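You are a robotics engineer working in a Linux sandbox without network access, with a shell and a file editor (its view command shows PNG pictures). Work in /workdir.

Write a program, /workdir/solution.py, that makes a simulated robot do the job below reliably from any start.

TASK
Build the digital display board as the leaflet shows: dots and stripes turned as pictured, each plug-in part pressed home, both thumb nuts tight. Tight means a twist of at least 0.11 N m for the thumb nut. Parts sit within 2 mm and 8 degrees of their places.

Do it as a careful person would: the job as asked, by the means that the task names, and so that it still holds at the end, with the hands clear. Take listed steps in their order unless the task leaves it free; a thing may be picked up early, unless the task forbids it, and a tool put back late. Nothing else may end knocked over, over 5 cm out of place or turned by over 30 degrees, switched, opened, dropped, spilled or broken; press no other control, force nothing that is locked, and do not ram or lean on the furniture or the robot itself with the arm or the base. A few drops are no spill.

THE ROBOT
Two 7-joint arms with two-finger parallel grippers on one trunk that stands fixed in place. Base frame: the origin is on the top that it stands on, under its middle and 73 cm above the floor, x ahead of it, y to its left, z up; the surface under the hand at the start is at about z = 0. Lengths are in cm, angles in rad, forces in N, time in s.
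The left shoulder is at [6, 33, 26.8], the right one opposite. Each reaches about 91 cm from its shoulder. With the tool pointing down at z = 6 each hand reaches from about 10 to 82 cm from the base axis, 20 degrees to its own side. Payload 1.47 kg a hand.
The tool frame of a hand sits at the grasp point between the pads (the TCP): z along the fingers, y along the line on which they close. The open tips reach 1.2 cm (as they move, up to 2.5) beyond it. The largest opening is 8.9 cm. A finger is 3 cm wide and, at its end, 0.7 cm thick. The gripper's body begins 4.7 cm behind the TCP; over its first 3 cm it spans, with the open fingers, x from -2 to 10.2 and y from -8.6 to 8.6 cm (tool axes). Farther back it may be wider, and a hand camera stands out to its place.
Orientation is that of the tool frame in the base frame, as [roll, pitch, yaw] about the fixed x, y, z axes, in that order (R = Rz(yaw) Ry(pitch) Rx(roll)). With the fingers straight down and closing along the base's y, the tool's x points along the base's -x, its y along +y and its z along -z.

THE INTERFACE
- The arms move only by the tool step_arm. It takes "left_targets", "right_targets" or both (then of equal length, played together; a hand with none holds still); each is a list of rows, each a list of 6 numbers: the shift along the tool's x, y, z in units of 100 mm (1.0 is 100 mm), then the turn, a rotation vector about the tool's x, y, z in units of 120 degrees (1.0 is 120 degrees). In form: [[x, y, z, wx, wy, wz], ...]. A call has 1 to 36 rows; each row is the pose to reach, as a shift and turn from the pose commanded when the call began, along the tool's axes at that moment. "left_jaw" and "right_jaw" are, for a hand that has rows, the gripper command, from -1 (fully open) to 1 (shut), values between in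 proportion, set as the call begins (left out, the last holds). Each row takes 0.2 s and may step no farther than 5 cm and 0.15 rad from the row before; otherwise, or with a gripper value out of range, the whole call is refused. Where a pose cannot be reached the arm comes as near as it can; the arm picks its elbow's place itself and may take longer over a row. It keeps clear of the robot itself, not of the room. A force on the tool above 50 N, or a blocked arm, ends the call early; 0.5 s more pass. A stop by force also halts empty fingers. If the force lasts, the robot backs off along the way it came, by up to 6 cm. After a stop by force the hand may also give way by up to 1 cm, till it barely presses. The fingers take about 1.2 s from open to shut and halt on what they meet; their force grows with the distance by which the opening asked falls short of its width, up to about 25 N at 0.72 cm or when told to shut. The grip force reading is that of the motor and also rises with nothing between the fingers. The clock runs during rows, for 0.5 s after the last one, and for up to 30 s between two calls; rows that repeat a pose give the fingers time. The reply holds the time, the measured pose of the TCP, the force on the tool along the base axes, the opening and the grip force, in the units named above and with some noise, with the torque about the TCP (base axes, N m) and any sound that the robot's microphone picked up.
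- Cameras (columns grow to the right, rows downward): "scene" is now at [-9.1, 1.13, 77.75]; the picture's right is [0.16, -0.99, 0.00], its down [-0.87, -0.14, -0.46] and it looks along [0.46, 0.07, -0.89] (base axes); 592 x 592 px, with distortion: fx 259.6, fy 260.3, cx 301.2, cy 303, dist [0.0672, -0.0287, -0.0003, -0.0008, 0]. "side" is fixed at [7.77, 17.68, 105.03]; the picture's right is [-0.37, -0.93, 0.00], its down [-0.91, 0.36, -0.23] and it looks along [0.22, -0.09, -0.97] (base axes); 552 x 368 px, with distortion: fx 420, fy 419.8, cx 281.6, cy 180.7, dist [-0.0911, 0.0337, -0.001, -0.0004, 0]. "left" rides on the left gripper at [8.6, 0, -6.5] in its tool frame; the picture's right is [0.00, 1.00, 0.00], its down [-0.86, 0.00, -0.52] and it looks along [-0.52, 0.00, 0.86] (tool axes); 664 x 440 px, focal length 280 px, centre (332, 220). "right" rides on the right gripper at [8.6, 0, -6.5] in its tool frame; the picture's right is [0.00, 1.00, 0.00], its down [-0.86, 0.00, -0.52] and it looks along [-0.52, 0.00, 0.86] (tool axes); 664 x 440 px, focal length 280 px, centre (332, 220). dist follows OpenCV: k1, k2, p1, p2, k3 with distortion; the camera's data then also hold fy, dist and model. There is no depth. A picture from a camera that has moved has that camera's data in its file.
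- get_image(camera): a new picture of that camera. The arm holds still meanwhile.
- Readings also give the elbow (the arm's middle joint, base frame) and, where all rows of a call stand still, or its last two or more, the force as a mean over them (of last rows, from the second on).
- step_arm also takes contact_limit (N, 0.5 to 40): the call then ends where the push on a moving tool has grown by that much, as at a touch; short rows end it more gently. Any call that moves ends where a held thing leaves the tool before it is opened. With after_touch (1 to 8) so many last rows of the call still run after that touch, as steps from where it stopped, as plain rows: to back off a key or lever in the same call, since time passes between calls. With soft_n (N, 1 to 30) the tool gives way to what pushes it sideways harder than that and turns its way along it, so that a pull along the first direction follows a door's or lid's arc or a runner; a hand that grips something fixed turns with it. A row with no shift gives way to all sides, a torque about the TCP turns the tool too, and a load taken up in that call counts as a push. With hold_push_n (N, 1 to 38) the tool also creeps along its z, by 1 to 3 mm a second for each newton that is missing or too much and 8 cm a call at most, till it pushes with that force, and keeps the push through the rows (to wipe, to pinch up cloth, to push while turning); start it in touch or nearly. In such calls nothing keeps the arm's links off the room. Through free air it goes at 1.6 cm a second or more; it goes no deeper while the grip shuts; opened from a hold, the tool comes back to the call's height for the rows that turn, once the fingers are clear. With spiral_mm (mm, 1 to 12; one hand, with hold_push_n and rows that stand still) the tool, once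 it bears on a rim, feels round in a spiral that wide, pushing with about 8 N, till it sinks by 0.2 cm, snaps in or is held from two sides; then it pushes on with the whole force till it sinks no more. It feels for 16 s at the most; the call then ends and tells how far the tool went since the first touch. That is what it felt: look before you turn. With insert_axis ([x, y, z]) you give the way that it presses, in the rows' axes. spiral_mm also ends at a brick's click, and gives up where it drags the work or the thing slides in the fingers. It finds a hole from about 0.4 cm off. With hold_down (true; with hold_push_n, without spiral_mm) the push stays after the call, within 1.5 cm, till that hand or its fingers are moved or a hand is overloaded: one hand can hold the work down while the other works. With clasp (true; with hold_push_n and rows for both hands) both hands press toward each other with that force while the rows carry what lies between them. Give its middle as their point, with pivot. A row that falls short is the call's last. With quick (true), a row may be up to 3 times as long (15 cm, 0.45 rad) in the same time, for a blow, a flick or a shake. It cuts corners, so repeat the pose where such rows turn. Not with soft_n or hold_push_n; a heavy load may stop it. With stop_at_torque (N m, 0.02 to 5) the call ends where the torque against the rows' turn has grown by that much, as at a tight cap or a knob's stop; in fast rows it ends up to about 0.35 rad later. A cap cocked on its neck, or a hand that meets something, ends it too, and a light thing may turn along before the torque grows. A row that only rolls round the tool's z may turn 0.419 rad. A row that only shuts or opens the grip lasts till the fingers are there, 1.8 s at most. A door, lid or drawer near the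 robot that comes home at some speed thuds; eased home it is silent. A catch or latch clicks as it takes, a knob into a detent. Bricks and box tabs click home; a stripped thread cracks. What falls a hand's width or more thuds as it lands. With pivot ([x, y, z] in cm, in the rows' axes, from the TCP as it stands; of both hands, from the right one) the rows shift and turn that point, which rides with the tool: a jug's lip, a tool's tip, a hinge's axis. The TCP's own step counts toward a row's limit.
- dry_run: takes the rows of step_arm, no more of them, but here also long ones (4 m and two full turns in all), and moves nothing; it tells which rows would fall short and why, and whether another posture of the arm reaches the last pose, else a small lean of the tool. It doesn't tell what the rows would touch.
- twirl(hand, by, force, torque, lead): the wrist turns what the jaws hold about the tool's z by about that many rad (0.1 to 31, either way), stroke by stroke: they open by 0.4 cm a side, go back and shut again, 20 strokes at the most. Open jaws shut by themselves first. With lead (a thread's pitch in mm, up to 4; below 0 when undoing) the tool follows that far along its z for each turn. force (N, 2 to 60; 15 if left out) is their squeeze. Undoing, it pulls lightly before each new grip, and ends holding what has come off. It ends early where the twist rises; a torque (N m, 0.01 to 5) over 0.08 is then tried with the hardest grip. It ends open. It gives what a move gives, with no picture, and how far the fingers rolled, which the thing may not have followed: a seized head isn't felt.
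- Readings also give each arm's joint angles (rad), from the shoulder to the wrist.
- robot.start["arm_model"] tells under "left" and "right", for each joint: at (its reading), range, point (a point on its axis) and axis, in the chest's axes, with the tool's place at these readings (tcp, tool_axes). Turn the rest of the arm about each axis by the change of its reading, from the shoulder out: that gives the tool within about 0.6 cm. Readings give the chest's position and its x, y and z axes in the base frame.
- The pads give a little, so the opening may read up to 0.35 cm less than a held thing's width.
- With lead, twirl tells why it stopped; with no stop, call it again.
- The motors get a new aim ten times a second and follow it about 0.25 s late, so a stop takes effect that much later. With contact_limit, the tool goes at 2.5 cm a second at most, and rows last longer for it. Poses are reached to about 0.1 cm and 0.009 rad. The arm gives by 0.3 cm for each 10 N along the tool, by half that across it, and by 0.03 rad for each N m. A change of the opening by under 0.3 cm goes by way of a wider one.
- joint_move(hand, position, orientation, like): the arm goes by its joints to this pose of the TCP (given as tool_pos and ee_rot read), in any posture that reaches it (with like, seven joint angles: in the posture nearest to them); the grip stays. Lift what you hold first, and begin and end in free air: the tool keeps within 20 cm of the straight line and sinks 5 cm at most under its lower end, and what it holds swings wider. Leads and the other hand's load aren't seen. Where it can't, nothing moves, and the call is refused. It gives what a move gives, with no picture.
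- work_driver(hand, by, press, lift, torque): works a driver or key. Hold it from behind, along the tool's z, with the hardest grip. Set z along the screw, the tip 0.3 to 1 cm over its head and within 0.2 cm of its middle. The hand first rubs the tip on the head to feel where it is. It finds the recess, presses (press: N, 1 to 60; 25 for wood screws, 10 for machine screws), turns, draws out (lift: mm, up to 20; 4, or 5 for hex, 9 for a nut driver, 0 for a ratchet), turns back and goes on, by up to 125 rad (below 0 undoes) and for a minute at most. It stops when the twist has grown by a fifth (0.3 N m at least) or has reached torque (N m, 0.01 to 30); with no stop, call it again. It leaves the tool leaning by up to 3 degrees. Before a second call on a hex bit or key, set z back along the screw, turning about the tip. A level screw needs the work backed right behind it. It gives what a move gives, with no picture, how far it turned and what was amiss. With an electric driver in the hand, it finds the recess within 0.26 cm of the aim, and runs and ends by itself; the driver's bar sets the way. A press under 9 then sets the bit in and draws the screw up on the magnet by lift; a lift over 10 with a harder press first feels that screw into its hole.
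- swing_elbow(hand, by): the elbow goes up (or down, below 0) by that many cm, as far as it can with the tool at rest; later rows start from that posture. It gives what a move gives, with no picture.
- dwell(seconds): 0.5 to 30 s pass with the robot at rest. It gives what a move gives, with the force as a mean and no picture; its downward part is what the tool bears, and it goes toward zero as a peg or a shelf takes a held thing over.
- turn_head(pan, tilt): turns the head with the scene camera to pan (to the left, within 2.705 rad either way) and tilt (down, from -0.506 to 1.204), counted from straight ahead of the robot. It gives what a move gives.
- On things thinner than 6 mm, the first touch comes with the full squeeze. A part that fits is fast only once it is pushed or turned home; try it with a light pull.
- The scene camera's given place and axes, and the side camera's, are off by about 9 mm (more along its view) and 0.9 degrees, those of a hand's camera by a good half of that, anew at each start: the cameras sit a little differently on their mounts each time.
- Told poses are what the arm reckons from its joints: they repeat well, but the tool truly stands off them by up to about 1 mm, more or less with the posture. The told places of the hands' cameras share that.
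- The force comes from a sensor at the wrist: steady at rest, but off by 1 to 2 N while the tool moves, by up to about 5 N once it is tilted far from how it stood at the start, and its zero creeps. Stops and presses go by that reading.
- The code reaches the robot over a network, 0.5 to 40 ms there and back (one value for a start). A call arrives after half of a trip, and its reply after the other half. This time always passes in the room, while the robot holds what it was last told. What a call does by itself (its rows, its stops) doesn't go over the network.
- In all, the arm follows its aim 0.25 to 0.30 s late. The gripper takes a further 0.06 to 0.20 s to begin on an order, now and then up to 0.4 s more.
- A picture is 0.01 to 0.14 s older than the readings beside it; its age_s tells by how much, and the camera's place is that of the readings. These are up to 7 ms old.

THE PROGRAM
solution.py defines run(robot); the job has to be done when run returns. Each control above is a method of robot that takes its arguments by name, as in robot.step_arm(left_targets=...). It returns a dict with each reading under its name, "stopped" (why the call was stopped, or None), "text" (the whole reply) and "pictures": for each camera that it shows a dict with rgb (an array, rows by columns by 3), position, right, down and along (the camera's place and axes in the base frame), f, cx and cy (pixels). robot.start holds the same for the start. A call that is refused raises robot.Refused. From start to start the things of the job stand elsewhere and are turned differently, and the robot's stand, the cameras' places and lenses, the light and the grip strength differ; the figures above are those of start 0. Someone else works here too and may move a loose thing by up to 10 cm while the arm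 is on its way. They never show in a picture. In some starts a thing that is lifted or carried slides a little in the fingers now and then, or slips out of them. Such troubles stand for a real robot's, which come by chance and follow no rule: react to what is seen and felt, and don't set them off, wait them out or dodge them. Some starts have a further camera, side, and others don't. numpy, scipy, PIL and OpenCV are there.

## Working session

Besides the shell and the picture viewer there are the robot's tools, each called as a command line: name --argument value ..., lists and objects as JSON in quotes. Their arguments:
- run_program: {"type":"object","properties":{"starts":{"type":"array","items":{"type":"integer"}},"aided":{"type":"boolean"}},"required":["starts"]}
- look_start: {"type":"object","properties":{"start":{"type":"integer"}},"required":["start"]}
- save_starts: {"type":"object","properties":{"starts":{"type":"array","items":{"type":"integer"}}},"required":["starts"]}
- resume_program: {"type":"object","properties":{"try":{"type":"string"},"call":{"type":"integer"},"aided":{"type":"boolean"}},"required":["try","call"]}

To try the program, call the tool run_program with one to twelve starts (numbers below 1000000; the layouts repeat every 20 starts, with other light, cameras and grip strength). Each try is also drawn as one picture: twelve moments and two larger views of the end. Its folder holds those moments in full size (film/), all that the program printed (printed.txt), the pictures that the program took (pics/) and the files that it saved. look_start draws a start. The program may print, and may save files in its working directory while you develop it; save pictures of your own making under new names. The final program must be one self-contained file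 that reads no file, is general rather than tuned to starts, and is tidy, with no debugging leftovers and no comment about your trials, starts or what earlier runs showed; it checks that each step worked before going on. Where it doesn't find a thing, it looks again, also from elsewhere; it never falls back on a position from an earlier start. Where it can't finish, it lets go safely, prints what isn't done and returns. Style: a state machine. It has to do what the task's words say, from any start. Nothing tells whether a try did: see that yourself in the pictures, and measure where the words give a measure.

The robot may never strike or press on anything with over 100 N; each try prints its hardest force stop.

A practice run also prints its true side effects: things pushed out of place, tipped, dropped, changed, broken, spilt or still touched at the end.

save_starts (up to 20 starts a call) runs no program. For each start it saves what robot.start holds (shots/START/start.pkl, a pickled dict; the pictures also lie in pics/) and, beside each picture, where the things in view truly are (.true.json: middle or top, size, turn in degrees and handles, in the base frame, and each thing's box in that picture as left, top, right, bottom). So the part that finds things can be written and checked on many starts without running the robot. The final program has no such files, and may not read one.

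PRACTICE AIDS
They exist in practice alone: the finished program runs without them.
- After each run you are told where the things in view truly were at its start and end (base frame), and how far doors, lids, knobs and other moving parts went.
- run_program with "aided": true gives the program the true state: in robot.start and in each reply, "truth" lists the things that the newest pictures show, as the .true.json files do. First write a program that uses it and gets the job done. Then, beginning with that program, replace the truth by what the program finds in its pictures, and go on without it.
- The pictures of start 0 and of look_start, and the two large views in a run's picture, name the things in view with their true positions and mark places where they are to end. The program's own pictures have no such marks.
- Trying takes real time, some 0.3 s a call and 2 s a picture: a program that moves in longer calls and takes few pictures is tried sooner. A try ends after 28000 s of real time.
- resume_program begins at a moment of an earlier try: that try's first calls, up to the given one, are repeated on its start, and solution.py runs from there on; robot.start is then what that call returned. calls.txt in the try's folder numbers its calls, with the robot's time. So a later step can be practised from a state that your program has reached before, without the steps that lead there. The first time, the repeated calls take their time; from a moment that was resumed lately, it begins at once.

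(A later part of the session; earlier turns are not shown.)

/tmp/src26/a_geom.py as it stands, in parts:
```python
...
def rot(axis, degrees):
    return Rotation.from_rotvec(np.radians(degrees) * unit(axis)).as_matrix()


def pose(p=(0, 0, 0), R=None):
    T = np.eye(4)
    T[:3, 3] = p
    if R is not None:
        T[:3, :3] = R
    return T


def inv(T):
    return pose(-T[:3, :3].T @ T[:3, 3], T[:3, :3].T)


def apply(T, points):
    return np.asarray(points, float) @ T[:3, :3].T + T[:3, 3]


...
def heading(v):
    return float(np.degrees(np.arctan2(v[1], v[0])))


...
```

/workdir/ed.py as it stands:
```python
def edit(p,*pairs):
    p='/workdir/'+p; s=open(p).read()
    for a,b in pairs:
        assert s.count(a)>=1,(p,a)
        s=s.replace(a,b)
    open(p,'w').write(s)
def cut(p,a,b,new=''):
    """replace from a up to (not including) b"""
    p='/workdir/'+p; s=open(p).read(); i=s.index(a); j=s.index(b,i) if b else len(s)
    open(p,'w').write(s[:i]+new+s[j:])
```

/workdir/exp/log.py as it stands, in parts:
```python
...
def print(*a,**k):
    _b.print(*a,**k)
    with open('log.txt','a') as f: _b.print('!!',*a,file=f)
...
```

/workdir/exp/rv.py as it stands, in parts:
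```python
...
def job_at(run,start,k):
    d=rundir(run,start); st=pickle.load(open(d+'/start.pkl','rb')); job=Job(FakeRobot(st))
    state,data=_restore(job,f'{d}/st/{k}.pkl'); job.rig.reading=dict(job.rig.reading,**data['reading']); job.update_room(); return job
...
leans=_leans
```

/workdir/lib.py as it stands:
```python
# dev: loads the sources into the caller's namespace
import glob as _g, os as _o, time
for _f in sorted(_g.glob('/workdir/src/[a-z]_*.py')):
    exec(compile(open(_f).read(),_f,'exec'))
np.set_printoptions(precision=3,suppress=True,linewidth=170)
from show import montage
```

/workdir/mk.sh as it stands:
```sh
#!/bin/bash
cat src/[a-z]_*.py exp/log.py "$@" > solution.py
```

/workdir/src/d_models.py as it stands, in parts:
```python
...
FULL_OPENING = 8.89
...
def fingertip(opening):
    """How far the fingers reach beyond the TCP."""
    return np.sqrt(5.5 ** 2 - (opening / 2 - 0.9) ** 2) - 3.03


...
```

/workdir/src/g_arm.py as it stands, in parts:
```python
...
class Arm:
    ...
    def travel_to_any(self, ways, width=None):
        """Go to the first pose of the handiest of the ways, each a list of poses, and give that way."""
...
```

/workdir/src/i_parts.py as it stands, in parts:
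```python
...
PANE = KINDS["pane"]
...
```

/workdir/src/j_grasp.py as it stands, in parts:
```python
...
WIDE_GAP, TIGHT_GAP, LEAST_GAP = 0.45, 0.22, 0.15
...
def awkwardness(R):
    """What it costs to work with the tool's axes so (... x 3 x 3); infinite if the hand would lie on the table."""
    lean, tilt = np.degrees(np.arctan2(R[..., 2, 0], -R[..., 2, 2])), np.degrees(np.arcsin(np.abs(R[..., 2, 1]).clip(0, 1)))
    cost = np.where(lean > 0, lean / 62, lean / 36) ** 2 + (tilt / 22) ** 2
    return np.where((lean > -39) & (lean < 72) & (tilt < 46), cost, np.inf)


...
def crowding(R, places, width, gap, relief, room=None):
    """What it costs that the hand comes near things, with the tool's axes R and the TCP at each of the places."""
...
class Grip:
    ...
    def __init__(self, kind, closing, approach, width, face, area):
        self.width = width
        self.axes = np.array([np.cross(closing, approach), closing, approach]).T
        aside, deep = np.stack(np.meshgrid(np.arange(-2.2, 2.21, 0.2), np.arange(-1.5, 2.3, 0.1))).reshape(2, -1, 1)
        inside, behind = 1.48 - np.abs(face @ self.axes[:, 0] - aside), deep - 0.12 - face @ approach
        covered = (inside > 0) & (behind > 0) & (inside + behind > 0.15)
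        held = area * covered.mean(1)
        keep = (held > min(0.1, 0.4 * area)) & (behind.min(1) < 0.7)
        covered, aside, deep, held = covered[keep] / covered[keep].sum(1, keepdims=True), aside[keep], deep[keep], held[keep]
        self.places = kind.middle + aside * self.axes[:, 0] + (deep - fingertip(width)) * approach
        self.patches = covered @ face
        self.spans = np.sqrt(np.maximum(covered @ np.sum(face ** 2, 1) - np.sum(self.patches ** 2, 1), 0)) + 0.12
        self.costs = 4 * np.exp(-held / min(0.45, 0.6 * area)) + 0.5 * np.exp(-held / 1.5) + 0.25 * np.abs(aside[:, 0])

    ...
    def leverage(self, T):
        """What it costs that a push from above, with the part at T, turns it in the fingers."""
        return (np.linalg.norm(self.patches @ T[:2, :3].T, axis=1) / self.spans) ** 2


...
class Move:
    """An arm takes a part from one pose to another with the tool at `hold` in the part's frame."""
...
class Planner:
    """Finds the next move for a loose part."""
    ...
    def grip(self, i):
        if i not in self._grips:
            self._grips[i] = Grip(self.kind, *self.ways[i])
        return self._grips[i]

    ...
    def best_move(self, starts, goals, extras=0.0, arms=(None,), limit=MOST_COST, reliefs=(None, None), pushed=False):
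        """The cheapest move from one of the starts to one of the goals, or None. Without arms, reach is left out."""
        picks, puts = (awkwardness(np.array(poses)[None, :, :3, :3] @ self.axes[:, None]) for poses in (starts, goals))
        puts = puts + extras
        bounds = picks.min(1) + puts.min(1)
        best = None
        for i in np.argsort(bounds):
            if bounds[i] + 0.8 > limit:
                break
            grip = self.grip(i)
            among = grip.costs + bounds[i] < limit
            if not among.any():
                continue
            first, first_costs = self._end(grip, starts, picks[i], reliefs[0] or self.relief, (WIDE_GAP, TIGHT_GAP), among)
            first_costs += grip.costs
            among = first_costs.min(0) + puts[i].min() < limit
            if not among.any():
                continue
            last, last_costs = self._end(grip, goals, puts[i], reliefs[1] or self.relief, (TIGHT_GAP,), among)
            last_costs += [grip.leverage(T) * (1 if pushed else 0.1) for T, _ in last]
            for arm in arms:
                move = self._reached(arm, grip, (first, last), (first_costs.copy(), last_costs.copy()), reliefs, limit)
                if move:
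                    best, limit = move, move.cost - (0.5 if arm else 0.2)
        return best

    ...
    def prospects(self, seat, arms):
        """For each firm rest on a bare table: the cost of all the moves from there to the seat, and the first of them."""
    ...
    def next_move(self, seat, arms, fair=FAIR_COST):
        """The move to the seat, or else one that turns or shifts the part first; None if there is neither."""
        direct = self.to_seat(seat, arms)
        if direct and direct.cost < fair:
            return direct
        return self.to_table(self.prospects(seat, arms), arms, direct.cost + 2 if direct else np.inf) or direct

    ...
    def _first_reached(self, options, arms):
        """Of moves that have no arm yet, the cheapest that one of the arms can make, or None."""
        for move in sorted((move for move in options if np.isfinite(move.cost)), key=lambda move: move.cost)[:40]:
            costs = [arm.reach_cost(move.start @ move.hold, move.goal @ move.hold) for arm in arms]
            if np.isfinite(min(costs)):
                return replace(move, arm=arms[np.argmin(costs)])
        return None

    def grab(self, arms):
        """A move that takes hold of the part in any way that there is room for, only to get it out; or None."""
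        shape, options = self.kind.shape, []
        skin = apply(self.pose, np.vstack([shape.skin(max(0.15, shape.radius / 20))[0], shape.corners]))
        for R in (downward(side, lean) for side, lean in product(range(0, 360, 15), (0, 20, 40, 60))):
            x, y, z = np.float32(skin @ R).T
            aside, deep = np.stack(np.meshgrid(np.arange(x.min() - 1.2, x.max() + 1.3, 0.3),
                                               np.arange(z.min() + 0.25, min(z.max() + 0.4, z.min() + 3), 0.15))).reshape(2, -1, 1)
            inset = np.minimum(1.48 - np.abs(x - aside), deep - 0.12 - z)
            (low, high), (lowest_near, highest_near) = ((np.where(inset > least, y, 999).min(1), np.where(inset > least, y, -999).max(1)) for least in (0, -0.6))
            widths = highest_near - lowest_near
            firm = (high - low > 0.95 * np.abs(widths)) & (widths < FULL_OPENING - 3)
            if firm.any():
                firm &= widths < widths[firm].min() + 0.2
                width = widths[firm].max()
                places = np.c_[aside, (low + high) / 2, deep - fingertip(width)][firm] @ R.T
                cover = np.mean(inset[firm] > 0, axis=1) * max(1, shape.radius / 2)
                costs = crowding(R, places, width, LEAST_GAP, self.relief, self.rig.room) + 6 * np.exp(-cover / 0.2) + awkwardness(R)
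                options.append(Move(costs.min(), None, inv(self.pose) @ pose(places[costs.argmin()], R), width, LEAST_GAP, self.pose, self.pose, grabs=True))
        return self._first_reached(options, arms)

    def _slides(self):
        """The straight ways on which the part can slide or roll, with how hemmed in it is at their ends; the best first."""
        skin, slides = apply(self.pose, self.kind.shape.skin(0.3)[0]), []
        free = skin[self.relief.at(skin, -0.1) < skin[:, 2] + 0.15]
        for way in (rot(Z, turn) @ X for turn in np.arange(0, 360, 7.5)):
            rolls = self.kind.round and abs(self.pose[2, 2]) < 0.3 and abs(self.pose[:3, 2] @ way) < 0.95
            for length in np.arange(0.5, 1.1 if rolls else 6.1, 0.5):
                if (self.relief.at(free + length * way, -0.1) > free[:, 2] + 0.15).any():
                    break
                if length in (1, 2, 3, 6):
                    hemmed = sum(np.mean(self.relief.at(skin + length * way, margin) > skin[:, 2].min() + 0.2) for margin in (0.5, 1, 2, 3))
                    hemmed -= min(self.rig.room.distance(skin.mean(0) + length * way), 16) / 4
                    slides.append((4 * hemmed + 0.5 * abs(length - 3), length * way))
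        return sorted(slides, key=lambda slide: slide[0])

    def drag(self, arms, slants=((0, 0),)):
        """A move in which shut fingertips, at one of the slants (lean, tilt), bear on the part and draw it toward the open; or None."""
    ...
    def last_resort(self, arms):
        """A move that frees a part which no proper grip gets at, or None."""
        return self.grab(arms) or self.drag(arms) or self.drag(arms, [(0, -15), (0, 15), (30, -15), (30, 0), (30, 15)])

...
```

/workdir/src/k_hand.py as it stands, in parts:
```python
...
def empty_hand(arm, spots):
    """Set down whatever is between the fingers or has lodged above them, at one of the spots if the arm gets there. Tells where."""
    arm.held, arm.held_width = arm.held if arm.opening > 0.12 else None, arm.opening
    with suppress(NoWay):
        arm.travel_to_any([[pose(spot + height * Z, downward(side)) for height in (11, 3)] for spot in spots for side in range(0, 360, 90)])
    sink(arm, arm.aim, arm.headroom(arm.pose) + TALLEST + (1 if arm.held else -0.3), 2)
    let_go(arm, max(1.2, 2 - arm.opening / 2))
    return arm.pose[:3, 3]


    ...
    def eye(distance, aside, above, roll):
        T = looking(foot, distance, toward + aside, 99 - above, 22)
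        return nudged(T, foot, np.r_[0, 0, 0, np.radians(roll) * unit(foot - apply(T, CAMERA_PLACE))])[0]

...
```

```bash
cd /workdir; cat > /tmp/e.py <<'E'
from ed import *
edit('src/j_grasp.py',("""        aside, deep = np.stack(np.meshgrid(np.arange(-2.2, 2.21, 0.2), np.arange(-1.5, 2.3, 0.1))).reshape(2, -1, 1)
""","""        reach = max(11, int(np.max(face @ self.axes[:, 0]) / 0.2))
        aside, deep = np.stack(np.meshgrid(0.2 * np.arange(-reach, reach + 1), np.arange(-1.5, 2.3, 0.1))).reshape(2, -1, 1)
"""))
cut('src/j_grasp.py','    def grab(self, arms):','    def _slides(','''    def grab(self, arms):
        """A move that takes hold of a small part in any way that there is room for, only to get it out; or None."""
        skin, options = apply(self.pose, np.vstack([self.kind.shape.skin(0.15)[0], self.kind.shape.corners])), []
        for R in (downward(side, lean) for side, lean in product(range(0, 360, 15), (0, 20, 40, 60))):
            x, y, z = np.float32(skin @ R).T
            spans = np.arange(x.min() - 1.2, x.max() + 1.3, 0.3), np.arange(z.min() + 0.25, z.max() + 0.4, 0.15)
            aside, deep = np.stack(np.meshgrid(*spans)).reshape(2, -1, 1)
            covered, width, middle = (np.abs(x - aside) < 1.48) & (z < deep - 0.12), float(np.ptp(y)), (y.min() + y.max()) / 2
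            firm = np.all([(covered & (side * (y - middle) > 0.475 * width)).any(1) for side in (-1, 1)], axis=0)
            if firm.any():
                places = np.c_[aside, np.full(len(aside), middle), deep - fingertip(width)][firm] @ R.T
                costs = crowding(R, places, width, LEAST_GAP, self.relief, self.rig.room) + 6 * np.exp(-5 * covered[firm].mean(1))
                hold = inv(self.pose) @ pose(places[costs.argmin()], R)
                options.append(Move(costs.min() + awkwardness(R), None, hold, width, LEAST_GAP, self.pose, self.pose, grabs=True))
        return self._first_reached(options, arms)

''')
edit('src/j_grasp.py',("""        return self.grab(arms) or self.drag(arms) or""","""        grab = self.kind is not PANE and self.grab(arms)
        return grab or self.drag(arms) or"""))
E
./py /tmp/e.py; ./mk.sh exp/o.py; cat > /tmp/a.py <<'E'
import sys,time; sys.path.insert(0,'/workdir/exp')
from rv import *
for r,s,k in ((47,500,137),(47,505,163),(47,514,159),(47,500,328),(47,506,318),(47,507,307),(48,500,48),(48,502,78),(48,505,63),(48,518,62)):
    job=job_at(r,s,k)
    for a in job.arms: a.unreached=[]
    P=Planner(job.rig,job.table,job.part); B=inv(job.table.board)
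    print(s,k,job.part.kind.name,apply(B,job.part.middle).round(2))
    for f in (lambda a:P.next_move(job.seat,a),P.last_resort):
        t=time.time(); m=f(job.arms)
        print('   ',m and (m.arm.name,round(float(m.cost),1),round(m.width,2),leans(B@m.start@m.hold),(apply(B,apply(m.start@m.hold,fingertip(m.width)*Z))-apply(B,job.part.middle)).round(2),(B[:3,:3]@(m.goal-m.start)[:3,3]).round(1)),round(time.time()-t,1))
E
./py /tmp/a.py
```

```text
500 137 brown capacitor [-0.13  1.03  1.98]
    None 3.9
    ('left', 6.3, 2.16, '-90/20/-0', array([-0.25, -1.41,  0.72]), array([0., 0., 0.])) 0.2
505 163 fuse [10.02 -7.07  0.3 ]
    None 1.2
    ('left', 1.5, 3.23, '90/-0/-0', array([-0.  , -1.31, -0.1 ]), array([0., 0., 0.])) 0.2
514 159 buzzer [ 5.11 -1.37  2.39]
    None 16.3
    ('left', 1.0, 1.86, '180/0/0', array([ 0.55, -0.  , -0.5 ]), array([0., 0., 0.])) 0.2
500 328 pane [4.39 1.25 2.91]
    None 0.1
    ('left', -6.6, 0, '90/-0/0', array([-8.44,  2.  ,  1.5 ]), array([ 3., -0.,  0.])) 0.4
506 318 pane [2.94 1.48 2.8 ]
    None 0.1
    None 0.2
507 307 pane [2.9  1.95 3.67]
    ('left', 17.7, np.float64(4.2), '-12/1/11', array([ 7.23, -1.62, -0.11]), array([ 6.4,  9. , -3.3])) 1.2
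    ('left', -10.1, 0, '90/0/0', array([ 8.06, -3.7 ,  0.72]), array([ 2.9, -0.8,  0. ])) 0.6
500 48 pane [2.58 1.53 3.  ]
    None 0.1
    ('left', -11.7, 0, '90/-0/-0', array([-8.66, -1.24,  0.96]), array([1.2, 1.6, 0. ])) 0.4
502 78 pane [2.5  1.65 3.02]
    None 0.1
    ('left', -9.7, 0, '120/-0/-0', array([0.68, 0.59, 0.94]), array([ 3. , -0.4,  0. ])) 0.5
505 63 pane [2.49 0.71 3.31]
    None 0.1
    ('right', -11.9, 0, '90/-0/0', array([-8.65, -1.06,  1.27]), array([2.9, 0.8, 0. ])) 0.8
518 62 pane [2.39 1.69 3.05]
    None 0.1
    ('right', -10.7, 0, '105/0/0', array([ 1.64, -0.11,  0.94]), array([ 3. , -0.4,  0. ])) 0.4
```

```bash
cd /workdir; cat > /tmp/b.py <<'E'
import sys,time; sys.path.insert(0,'/workdir/exp')
from rv import *
for r,s,k in ((47,500,328),(47,506,318),(48,500,48),(48,505,63)):
    job=job_at(r,s,k)
    P=Planner(job.rig,job.table,job.part); B=inv(job.table.board)
    print(s,k,len(P.ways),[ (round(c,1)) for _,c,_ in P.prospects(job.seat,job.arms)])
    for i in range(len(P.ways)):
        g=P.grip(i)
        for T in P.starts[:4:3]:
            aw=awkwardness(T[:3,:3]@g.axes)
            if np.isfinite(aw):
                c=crowding(T[:3,:3]@g.axes,apply(T,g.places),g.width,0.22,P.relief,P.rig.room); j=(c+g.costs).argmin()
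                print('  ',i,round(float(aw),1),np.isfinite(c).sum(),round(c[j],1),round(g.costs[j],1),g.places[j].round(1),g.leverage(np.eye(4))[j].round(1))
E
./py /tmp/b.py
```

```text
500 328 2 [np.float64(3.9)]
   0 2.4 36 0.3 3.0 [-7.6  0.   2.2] 60.5
   1 2.4 36 0.3 3.0 [-7.6  0.   2.2] 60.5
506 318 2 [np.float64(3.9)]
   0 1.7 0 inf 5.6 [ 8.4 -0.   2.4] 274.7
   1 1.7 0 inf 5.6 [-8.4  0.   2.4] 274.7
500 48 2 [np.float64(3.9)]
   0 1.1 9 0.0 4.5 [-8.4  0.   2.3] 137.0
   1 1.1 9 0.0 4.5 [-8.4  0.   2.3] 137.0
505 63 2 [np.float64(3.9)]
   0 2.1 0 inf 5.6 [ 8.4 -0.   2.4] 274.7
   1 2.1 0 inf 5.6 [-8.4  0.   2.4] 274.7
```

```bash
cd /workdir; cat > /tmp/e.py <<'E'
from ed import *
edit('src/j_grasp.py',("last_costs += [grip.leverage(T) * (1 if pushed else 0.1) for T, _ in last]","last_costs += [grip.leverage(T) if pushed else np.minimum(0.1 * grip.leverage(T), 2) for T, _ in last]"),
("takes hold of a small part in","takes hold of the part in"),
("(downward(side, lean) for side, lean in product(range(0, 360, 15), (0, 20, 40, 60))):\n            x, y, z = np.float32(skin @ R).T\n",
 "(downward(heading(self.pose[:3, 0]) + turn, lean) for turn, lean in product(range(0, 360, 15), (0, 20, 40, 60))):\n            x, y, z = np.float32(skin @ R).T\n            if np.ptp(y) > FULL_OPENING - 3:\n                continue\n"),
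("np.arange(z.min() + 0.25, z.max() + 0.4, 0.15)","z.min() + np.arange(0.25, min(np.ptp(z) + 0.4, 3), 0.15)"),
("side * (y - middle) > 0.475 * width","side * (y - middle) > 0.47 * width"),
("""        grab = self.kind is not PANE and self.grab(arms)
        return grab or self.drag(arms) or""","""        return self.grab(arms) or self.drag(arms) or"""))
edit('src/k_hand.py',("""        arm.travel_to_any([[pose(spot + height * Z, downward(side)) for height in (11, 3)] for spot in spots for side in range(0, 360, 90)])
""","""        slants = [downward(side) @ rot(X, 12) for side in range(0, 360, 90)]  # so that nothing flat is left standing on its edge
        arm.travel_to_any([[pose(spot + height * Z, R) for height in (11, 3.5)] for spot in spots for R in slants])
"""))
E
./py /tmp/e.py; ./mk.sh exp/o.py; ./py /tmp/a.py 2>&1 | sed 's/array//g'
```

```text
500 137 brown capacitor [-0.13  1.03  1.98]
    None 3.7
    ('right', -2.5, 0, '180/-0/0', ([-0.71, -0.41,  0.56]), ([ 3. , -0.4,  0. ])) 0.3
505 163 fuse [10.02 -7.07  0.3 ]
    None 1.3
    ('right', 2.4, 3.2, '-86/-0/0', ([ 0.1 , -1.5 , -0.25]), ([0., 0., 0.])) 0.2
514 159 buzzer [ 5.11 -1.37  2.39]
    None 16.1
    ('left', 0.5, 1.86, '-172/0/0', ([ 0.78,  0.11, -0.5 ]), ([0., 0., 0.])) 0.2
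500 328 pane [4.39 1.25 2.91]
    ('left', 16.2, np.float64(4.2), '178/2/34', ([ 7.59, -0.13, -0.45]), ([ -0.2, -13.7,  -2.5])) 0.8
    ('right', 2.7, 3.63, '178/-0/-0', ([ 7.32, -0.28, -1.45]), ([0., 0., 0.])) 0.4
506 318 pane [2.94 1.48 2.8 ]
    None 0.1
    ('left', 3.2, 3.81, '178/20/-0', ([ 7.49, -0.25, -1.19]), ([0., 0., 0.])) 0.2
507 307 pane [2.9  1.95 3.67]
    ('left', 13.7, np.float64(4.2), '-12/1/11', ([ 7.23, -1.62, -0.11]), ([ 6.4,  9. , -3.3])) 1.1
    ('left', 2.6, 4.17, '168/-0/-0', ([ 7.14, -1.54, -0.56]), ([0., 0., 0.])) 0.3
500 48 pane [2.58 1.53 3.  ]
    ('left', 16.5, np.float64(4.2), '176/0/-23', ([ 8.37, -0.67, -0.12]), ([  1.6, -14. ,  -2.9])) 0.3
    ('right', 2.7, 3.97, '176/0/-0', ([ 7.58, -0.57, -1.09]), ([0., 0., 0.])) 0.4
502 78 pane [2.5  1.65 3.02]
    ('left', 16.1, np.float64(4.2), '175/0/-23', ([ 7.56, -0.73, -0.11]), ([-6.7,  9.5, -2.9])) 0.9
    ('left', 2.7, 3.96, '175/-0/-0', ([ 7.57, -0.69, -1.09]), ([0., 0., 0.])) 0.3
505 63 pane [2.49 0.71 3.31]
    None 0.1
    ('left', 2.6, 3.71, '176/-0/-0', ([ 7.29, -0.56, -1.38]), ([0., 0., 0.])) 0.4
518 62 pane [2.39 1.69 3.05]
    ('left', 15.9, np.float64(4.2), '-6/0/23', ([ 8.35, -0.9 , -0.18]), ([ -2.1, -15.7,  -2.6])) 0.5
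    ('left', 2.8, 3.96, '-6/-0/-0', ([ 7.66, -0.75, -1.1 ]), ([0., 0., 0.])) 0.3
```

```bash
cd /workdir; ls; cat mk.sh; wc -l src/*.py solution.py; cat exp/o.py | head; cat exp/log.py | head -80
```

```text
__pycache__
dev.py
ed.py
exp
lg.sh
lib.py
mk.sh
ortho.py
par.sh
pics
py
rs.sh
runs
shots
show.py
solution.py
src
src_bak_0840
src_bak_1110
start0
truth.py
v
#!/bin/bash
cat src/[a-z]_*.py exp/log.py "$@" > solution.py
    72 src/a_geom.py
    96 src/b_kin.py
   139 src/c_solid.py
   265 src/d_models.py
   246 src/e_view.py
   185 src/f_fit.py
   374 src/g_arm.py
    73 src/h_scene.py
   461 src/i_parts.py
   395 src/j_grasp.py
   180 src/k_hand.py
   579 src/l_job.py
  3165 solution.py
  6230 total

import pickle as _pickle, time as _time, io as _io, os as _os, traceback as _tb, builtins as _b
_LOG=[None]
def note(*a):
    with open('log.txt','a') as f: _b.print('  .',*a,file=f)
def print(*a,**k):
    _b.print(*a,**k)
    with open('log.txt','a') as f: _b.print('!!',*a,file=f)
_SHORT={'digit module':'digit','colon module':'colon','orange relay':'relay','buzzer module':'buzzer','white fuse':'fuse','coin cell':'cell','white spacer':'spacer','red window pane':'pane'}
class Logged:
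    """dev only: logs every call, keeps the data of every picture"""
    def __init__(s,robot):
        s._r=robot; s.start=dict(robot.start)
        if 'arm_model' not in s.start:
            s.start['arm_model']=_pickle.load(open('/workdir/shots/0/start.pkl','rb'))['arm_model']
        s.start['pictures']=dict(s.start.get('pictures') or {})
        for k in ('left','right'):
            if k not in s.start['pictures']: s.start['pictures'][k]=robot.get_image(camera=k)['pictures'][k]
        _pickle.dump({k:v for k,v in s.start.items()},open('start.pkl','wb'))
        s.Refused=robot.Refused; s.meta=[]; s.last=robot.start; s.tag=''; s.n=0; s.job=None; s.err=''
    def say(s,*a):
        with open('log.txt','a') as f: _b.print(*a,file=f)
    def __getattr__(s,name):
        def f(**kw):
            try: r=getattr(s._r,name)(**kw)
            except s.Refused as e:
                s.say('   REFUSED',name,e,*([s.last[kw['hand']+'_joint angles'],np.round(kw['like'],2).tolist(),np.round(kw['position'],1).tolist()] if 'like' in kw else [])); raise
            s.n+=1
            if name=='get_image':
                c=kw['camera']; p=dict(r['pictures'][c]); p.pop('rgb'); L=s.last; a=s.job and s.job.rig.arms.get(c)
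                s.meta.append(dict(p,cam=c,tag=s.tag,call=s.n,T={k:pose(L[k+'_tool_pos'],Rotation.from_euler('xyz',L[k+'_ee_rot']).as_matrix()) for k in ('left','right')},w={k:L[k+'_opening'] for k in ('left','right')},q={k:L[k+'_joint angles'] for k in ('left','right')},truth=r.get('truth'),
                    held=a and a.held and (a.held[0].name,a.held[1]),other_held=a and a.other.held and (a.other.held[0].name,a.other.held[1]),state=s.state))
                _pickle.dump(s.meta,open('meta.pkl','wb')); s.say(f'   #{s.n} pic {len(s.meta)-1} {c}',s.err)
            elif 't' in r:
                sw=''
                if name=='step_arm' and s.job:
                    h='left' if 'left_targets' in kw else 'right'; a=s.job.rig.arms[h]; q0=np.array(s.last[h+'_joint angles']); q1=np.array(r[h+'_joint angles'])
                    Ts=[a.aim@pose(10*np.array(x[:3]),Rotation.from_rotvec(np.radians(120)*np.array(x[3:])).as_matrix()) for x in kw[h+'_targets']]
                    end=pose(r[h+'_tool_pos'],Rotation.from_euler('xyz',r[h+'_ee_rot']).as_matrix())
                    n=int(np.argmin([np.linalg.norm(difference(T,end)*[1,1,1,20,20,20]) for T in Ts]))
                    path=a.track(q0,Ts[:n+1]+[end])[0][0]; d=np.abs(path[-1]-q1)[:5].max()
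                    s.__dict__.setdefault('sw',[]).append((s.n,h,q0,path,q1,'contact_limit' in kw,r['stopped']))
                    if d>0.08: sw=f'SWING {d:.2f} {path[-1].round(2).tolist()} -> {q1.tolist()}'
                    if s.n%20==0 or sw: _pickle.dump(s.sw,open('swings.pkl','wb'))
                s.last=r; h=kw.get('hand') or ('left' if 'left_targets' in kw else 'right' if 'right_targets' in kw else s.__dict__.get('h','right')); s.h=h
                extra=[l for l in r['text'].split('\n') if not l.startswith(('t:','left_','right_','chest','head','left joints','right joints','hardest'))]
                o=' '.join(f"{k.split('_')[-1][:3]}={round(v,2) if isinstance(v,float) else v}" for k,v in kw.items() if not k.endswith('targets') and k not in ('hand','position','orientation','like'))
                if 'like' in kw: o+=f"dq={np.abs(np.array(kw['like'])-r[h+'_joint angles']).max():.2f}"
                st=(r['stopped'] or '').replace('; the commanded pose is now the measured one','').replace(f' ({h} hand)','').replace('stopped in ','').split('; the comm')[0].replace('the force on the tool changed by as much as was asked','touch')
                s.say(f"   #{s.n} {r['t']:.0f} {name[:2]} {h[0]}{len(kw.get(h+'_targets',[]))} {o} p={r[h+'_tool_pos']} F={r[h+'_ft_force']} w={r[h+'_opening']}".replace(', ',','),st,' | '.join(x for x in extra if x!=r['stopped'] and not x.startswith('stopped')),sw)
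            return r
        return f
def _named():
    d={'BOARD':BOARD,'FOAM':FOAM,'RACK':RACK,'LEAFLET':LEAFLET,'BARE':BARE}
    d.update({'K'+k:v for k,v in KINDS.items()}); d.update({'S'+x.label:x for x in SEATS}); return d
def _save(job,state,f):
    """the job's state as plain data"""
    t=job.table; names={id(v):k for k,v in _named().items()}
    P=lambda p:(p.kind.name,p.pose,p.leaning,p.score,p.match,p.share,p.inspected)
    m=job.move
    _pickle.dump(dict(state=state.name,fix={names[id(k)]:v for k,v in t.fixtures.items()},loose=[P(p) for p in t.loose],seated={k.label:v for k,v in t.seated.items()},
        cam={a.name:(a.camera.error,a.camera.casts,a.camera.told_mount,a.aim,a.held and (a.held[0].name,a.held[1]),a.held_width,a.parked,a.out) for a in job.arms},busy=job.rig.busy.name,seat=job.seat and job.seat.label,
        part=job.part and P(job.part),part_i=t.loose.index(job.part) if job.part in t.loose else None,move=m and dict(vars(m),arm=m.arm.name),hints=job.hints,setbacks=job.setbacks,moves=job.moves,snapped=job.snapped,pressed=job.pressed,
        reading={k:v for k,v in job.rig.reading.items() if k not in ('pictures','truth')}),open(f,'wb'))
def _restore(job,f):
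    d=_pickle.load(open(f,'rb')); N=_named(); t=job.table=Table(d['fix']['BOARD']); t.fixtures={N[k]:v for k,v in d['fix'].items()}
    P=lambda p:Part(KINDS[p[0]],*p[1:])
    t.loose=[P(p) for p in d['loose']]; t.seated={N['S'+k]:v for k,v in d['seated'].items()}
    for a in job.arms:
        a.camera.error,a.camera.casts,a.camera.told_mount,a.aim,h,a.held_width,a.parked,a.out=(*d['cam'][a.name],a.name==d['busy'])[:8]; a.held=h and (KINDS[h[0]],h[1]); job.board_views[a]=[]
    job.rig.busy=job.rig.arms[d['busy']]; job.seat=d['seat'] and N['S'+d['seat']]
    job.part=t.loose[d['part_i']] if d['part_i'] is not None else d['part'] and P(d['part'])
    job.move=d['move'] and Move(**dict(d['move'],arm=job.rig.arms[d['move']['arm']]))
    job.hints,job.setbacks,job.moves,job.snapped=d['hints'],d['setbacks'],d['moves'],d['snapped']; job.pressed=d.get('pressed',False)
    job.update_room(); return State[d['state']],d
def _leans(T): R=T[:3,:3]; return f'{heading(R[:,0]):.0f}/{np.degrees(np.arctan2(R[2,0],-R[2,2])):.0f}/{np.degrees(np.arcsin(R[2,1])):.0f}'
_look=Arm.look
def _noted_look(a):
    d=difference(a.pose,a.aim); a.rig.robot.err=f'e={d[:3].round(2)} {(1000*d[3:]).round().astype(int)}'; return _look(a)
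Arm.look=_noted_look
```

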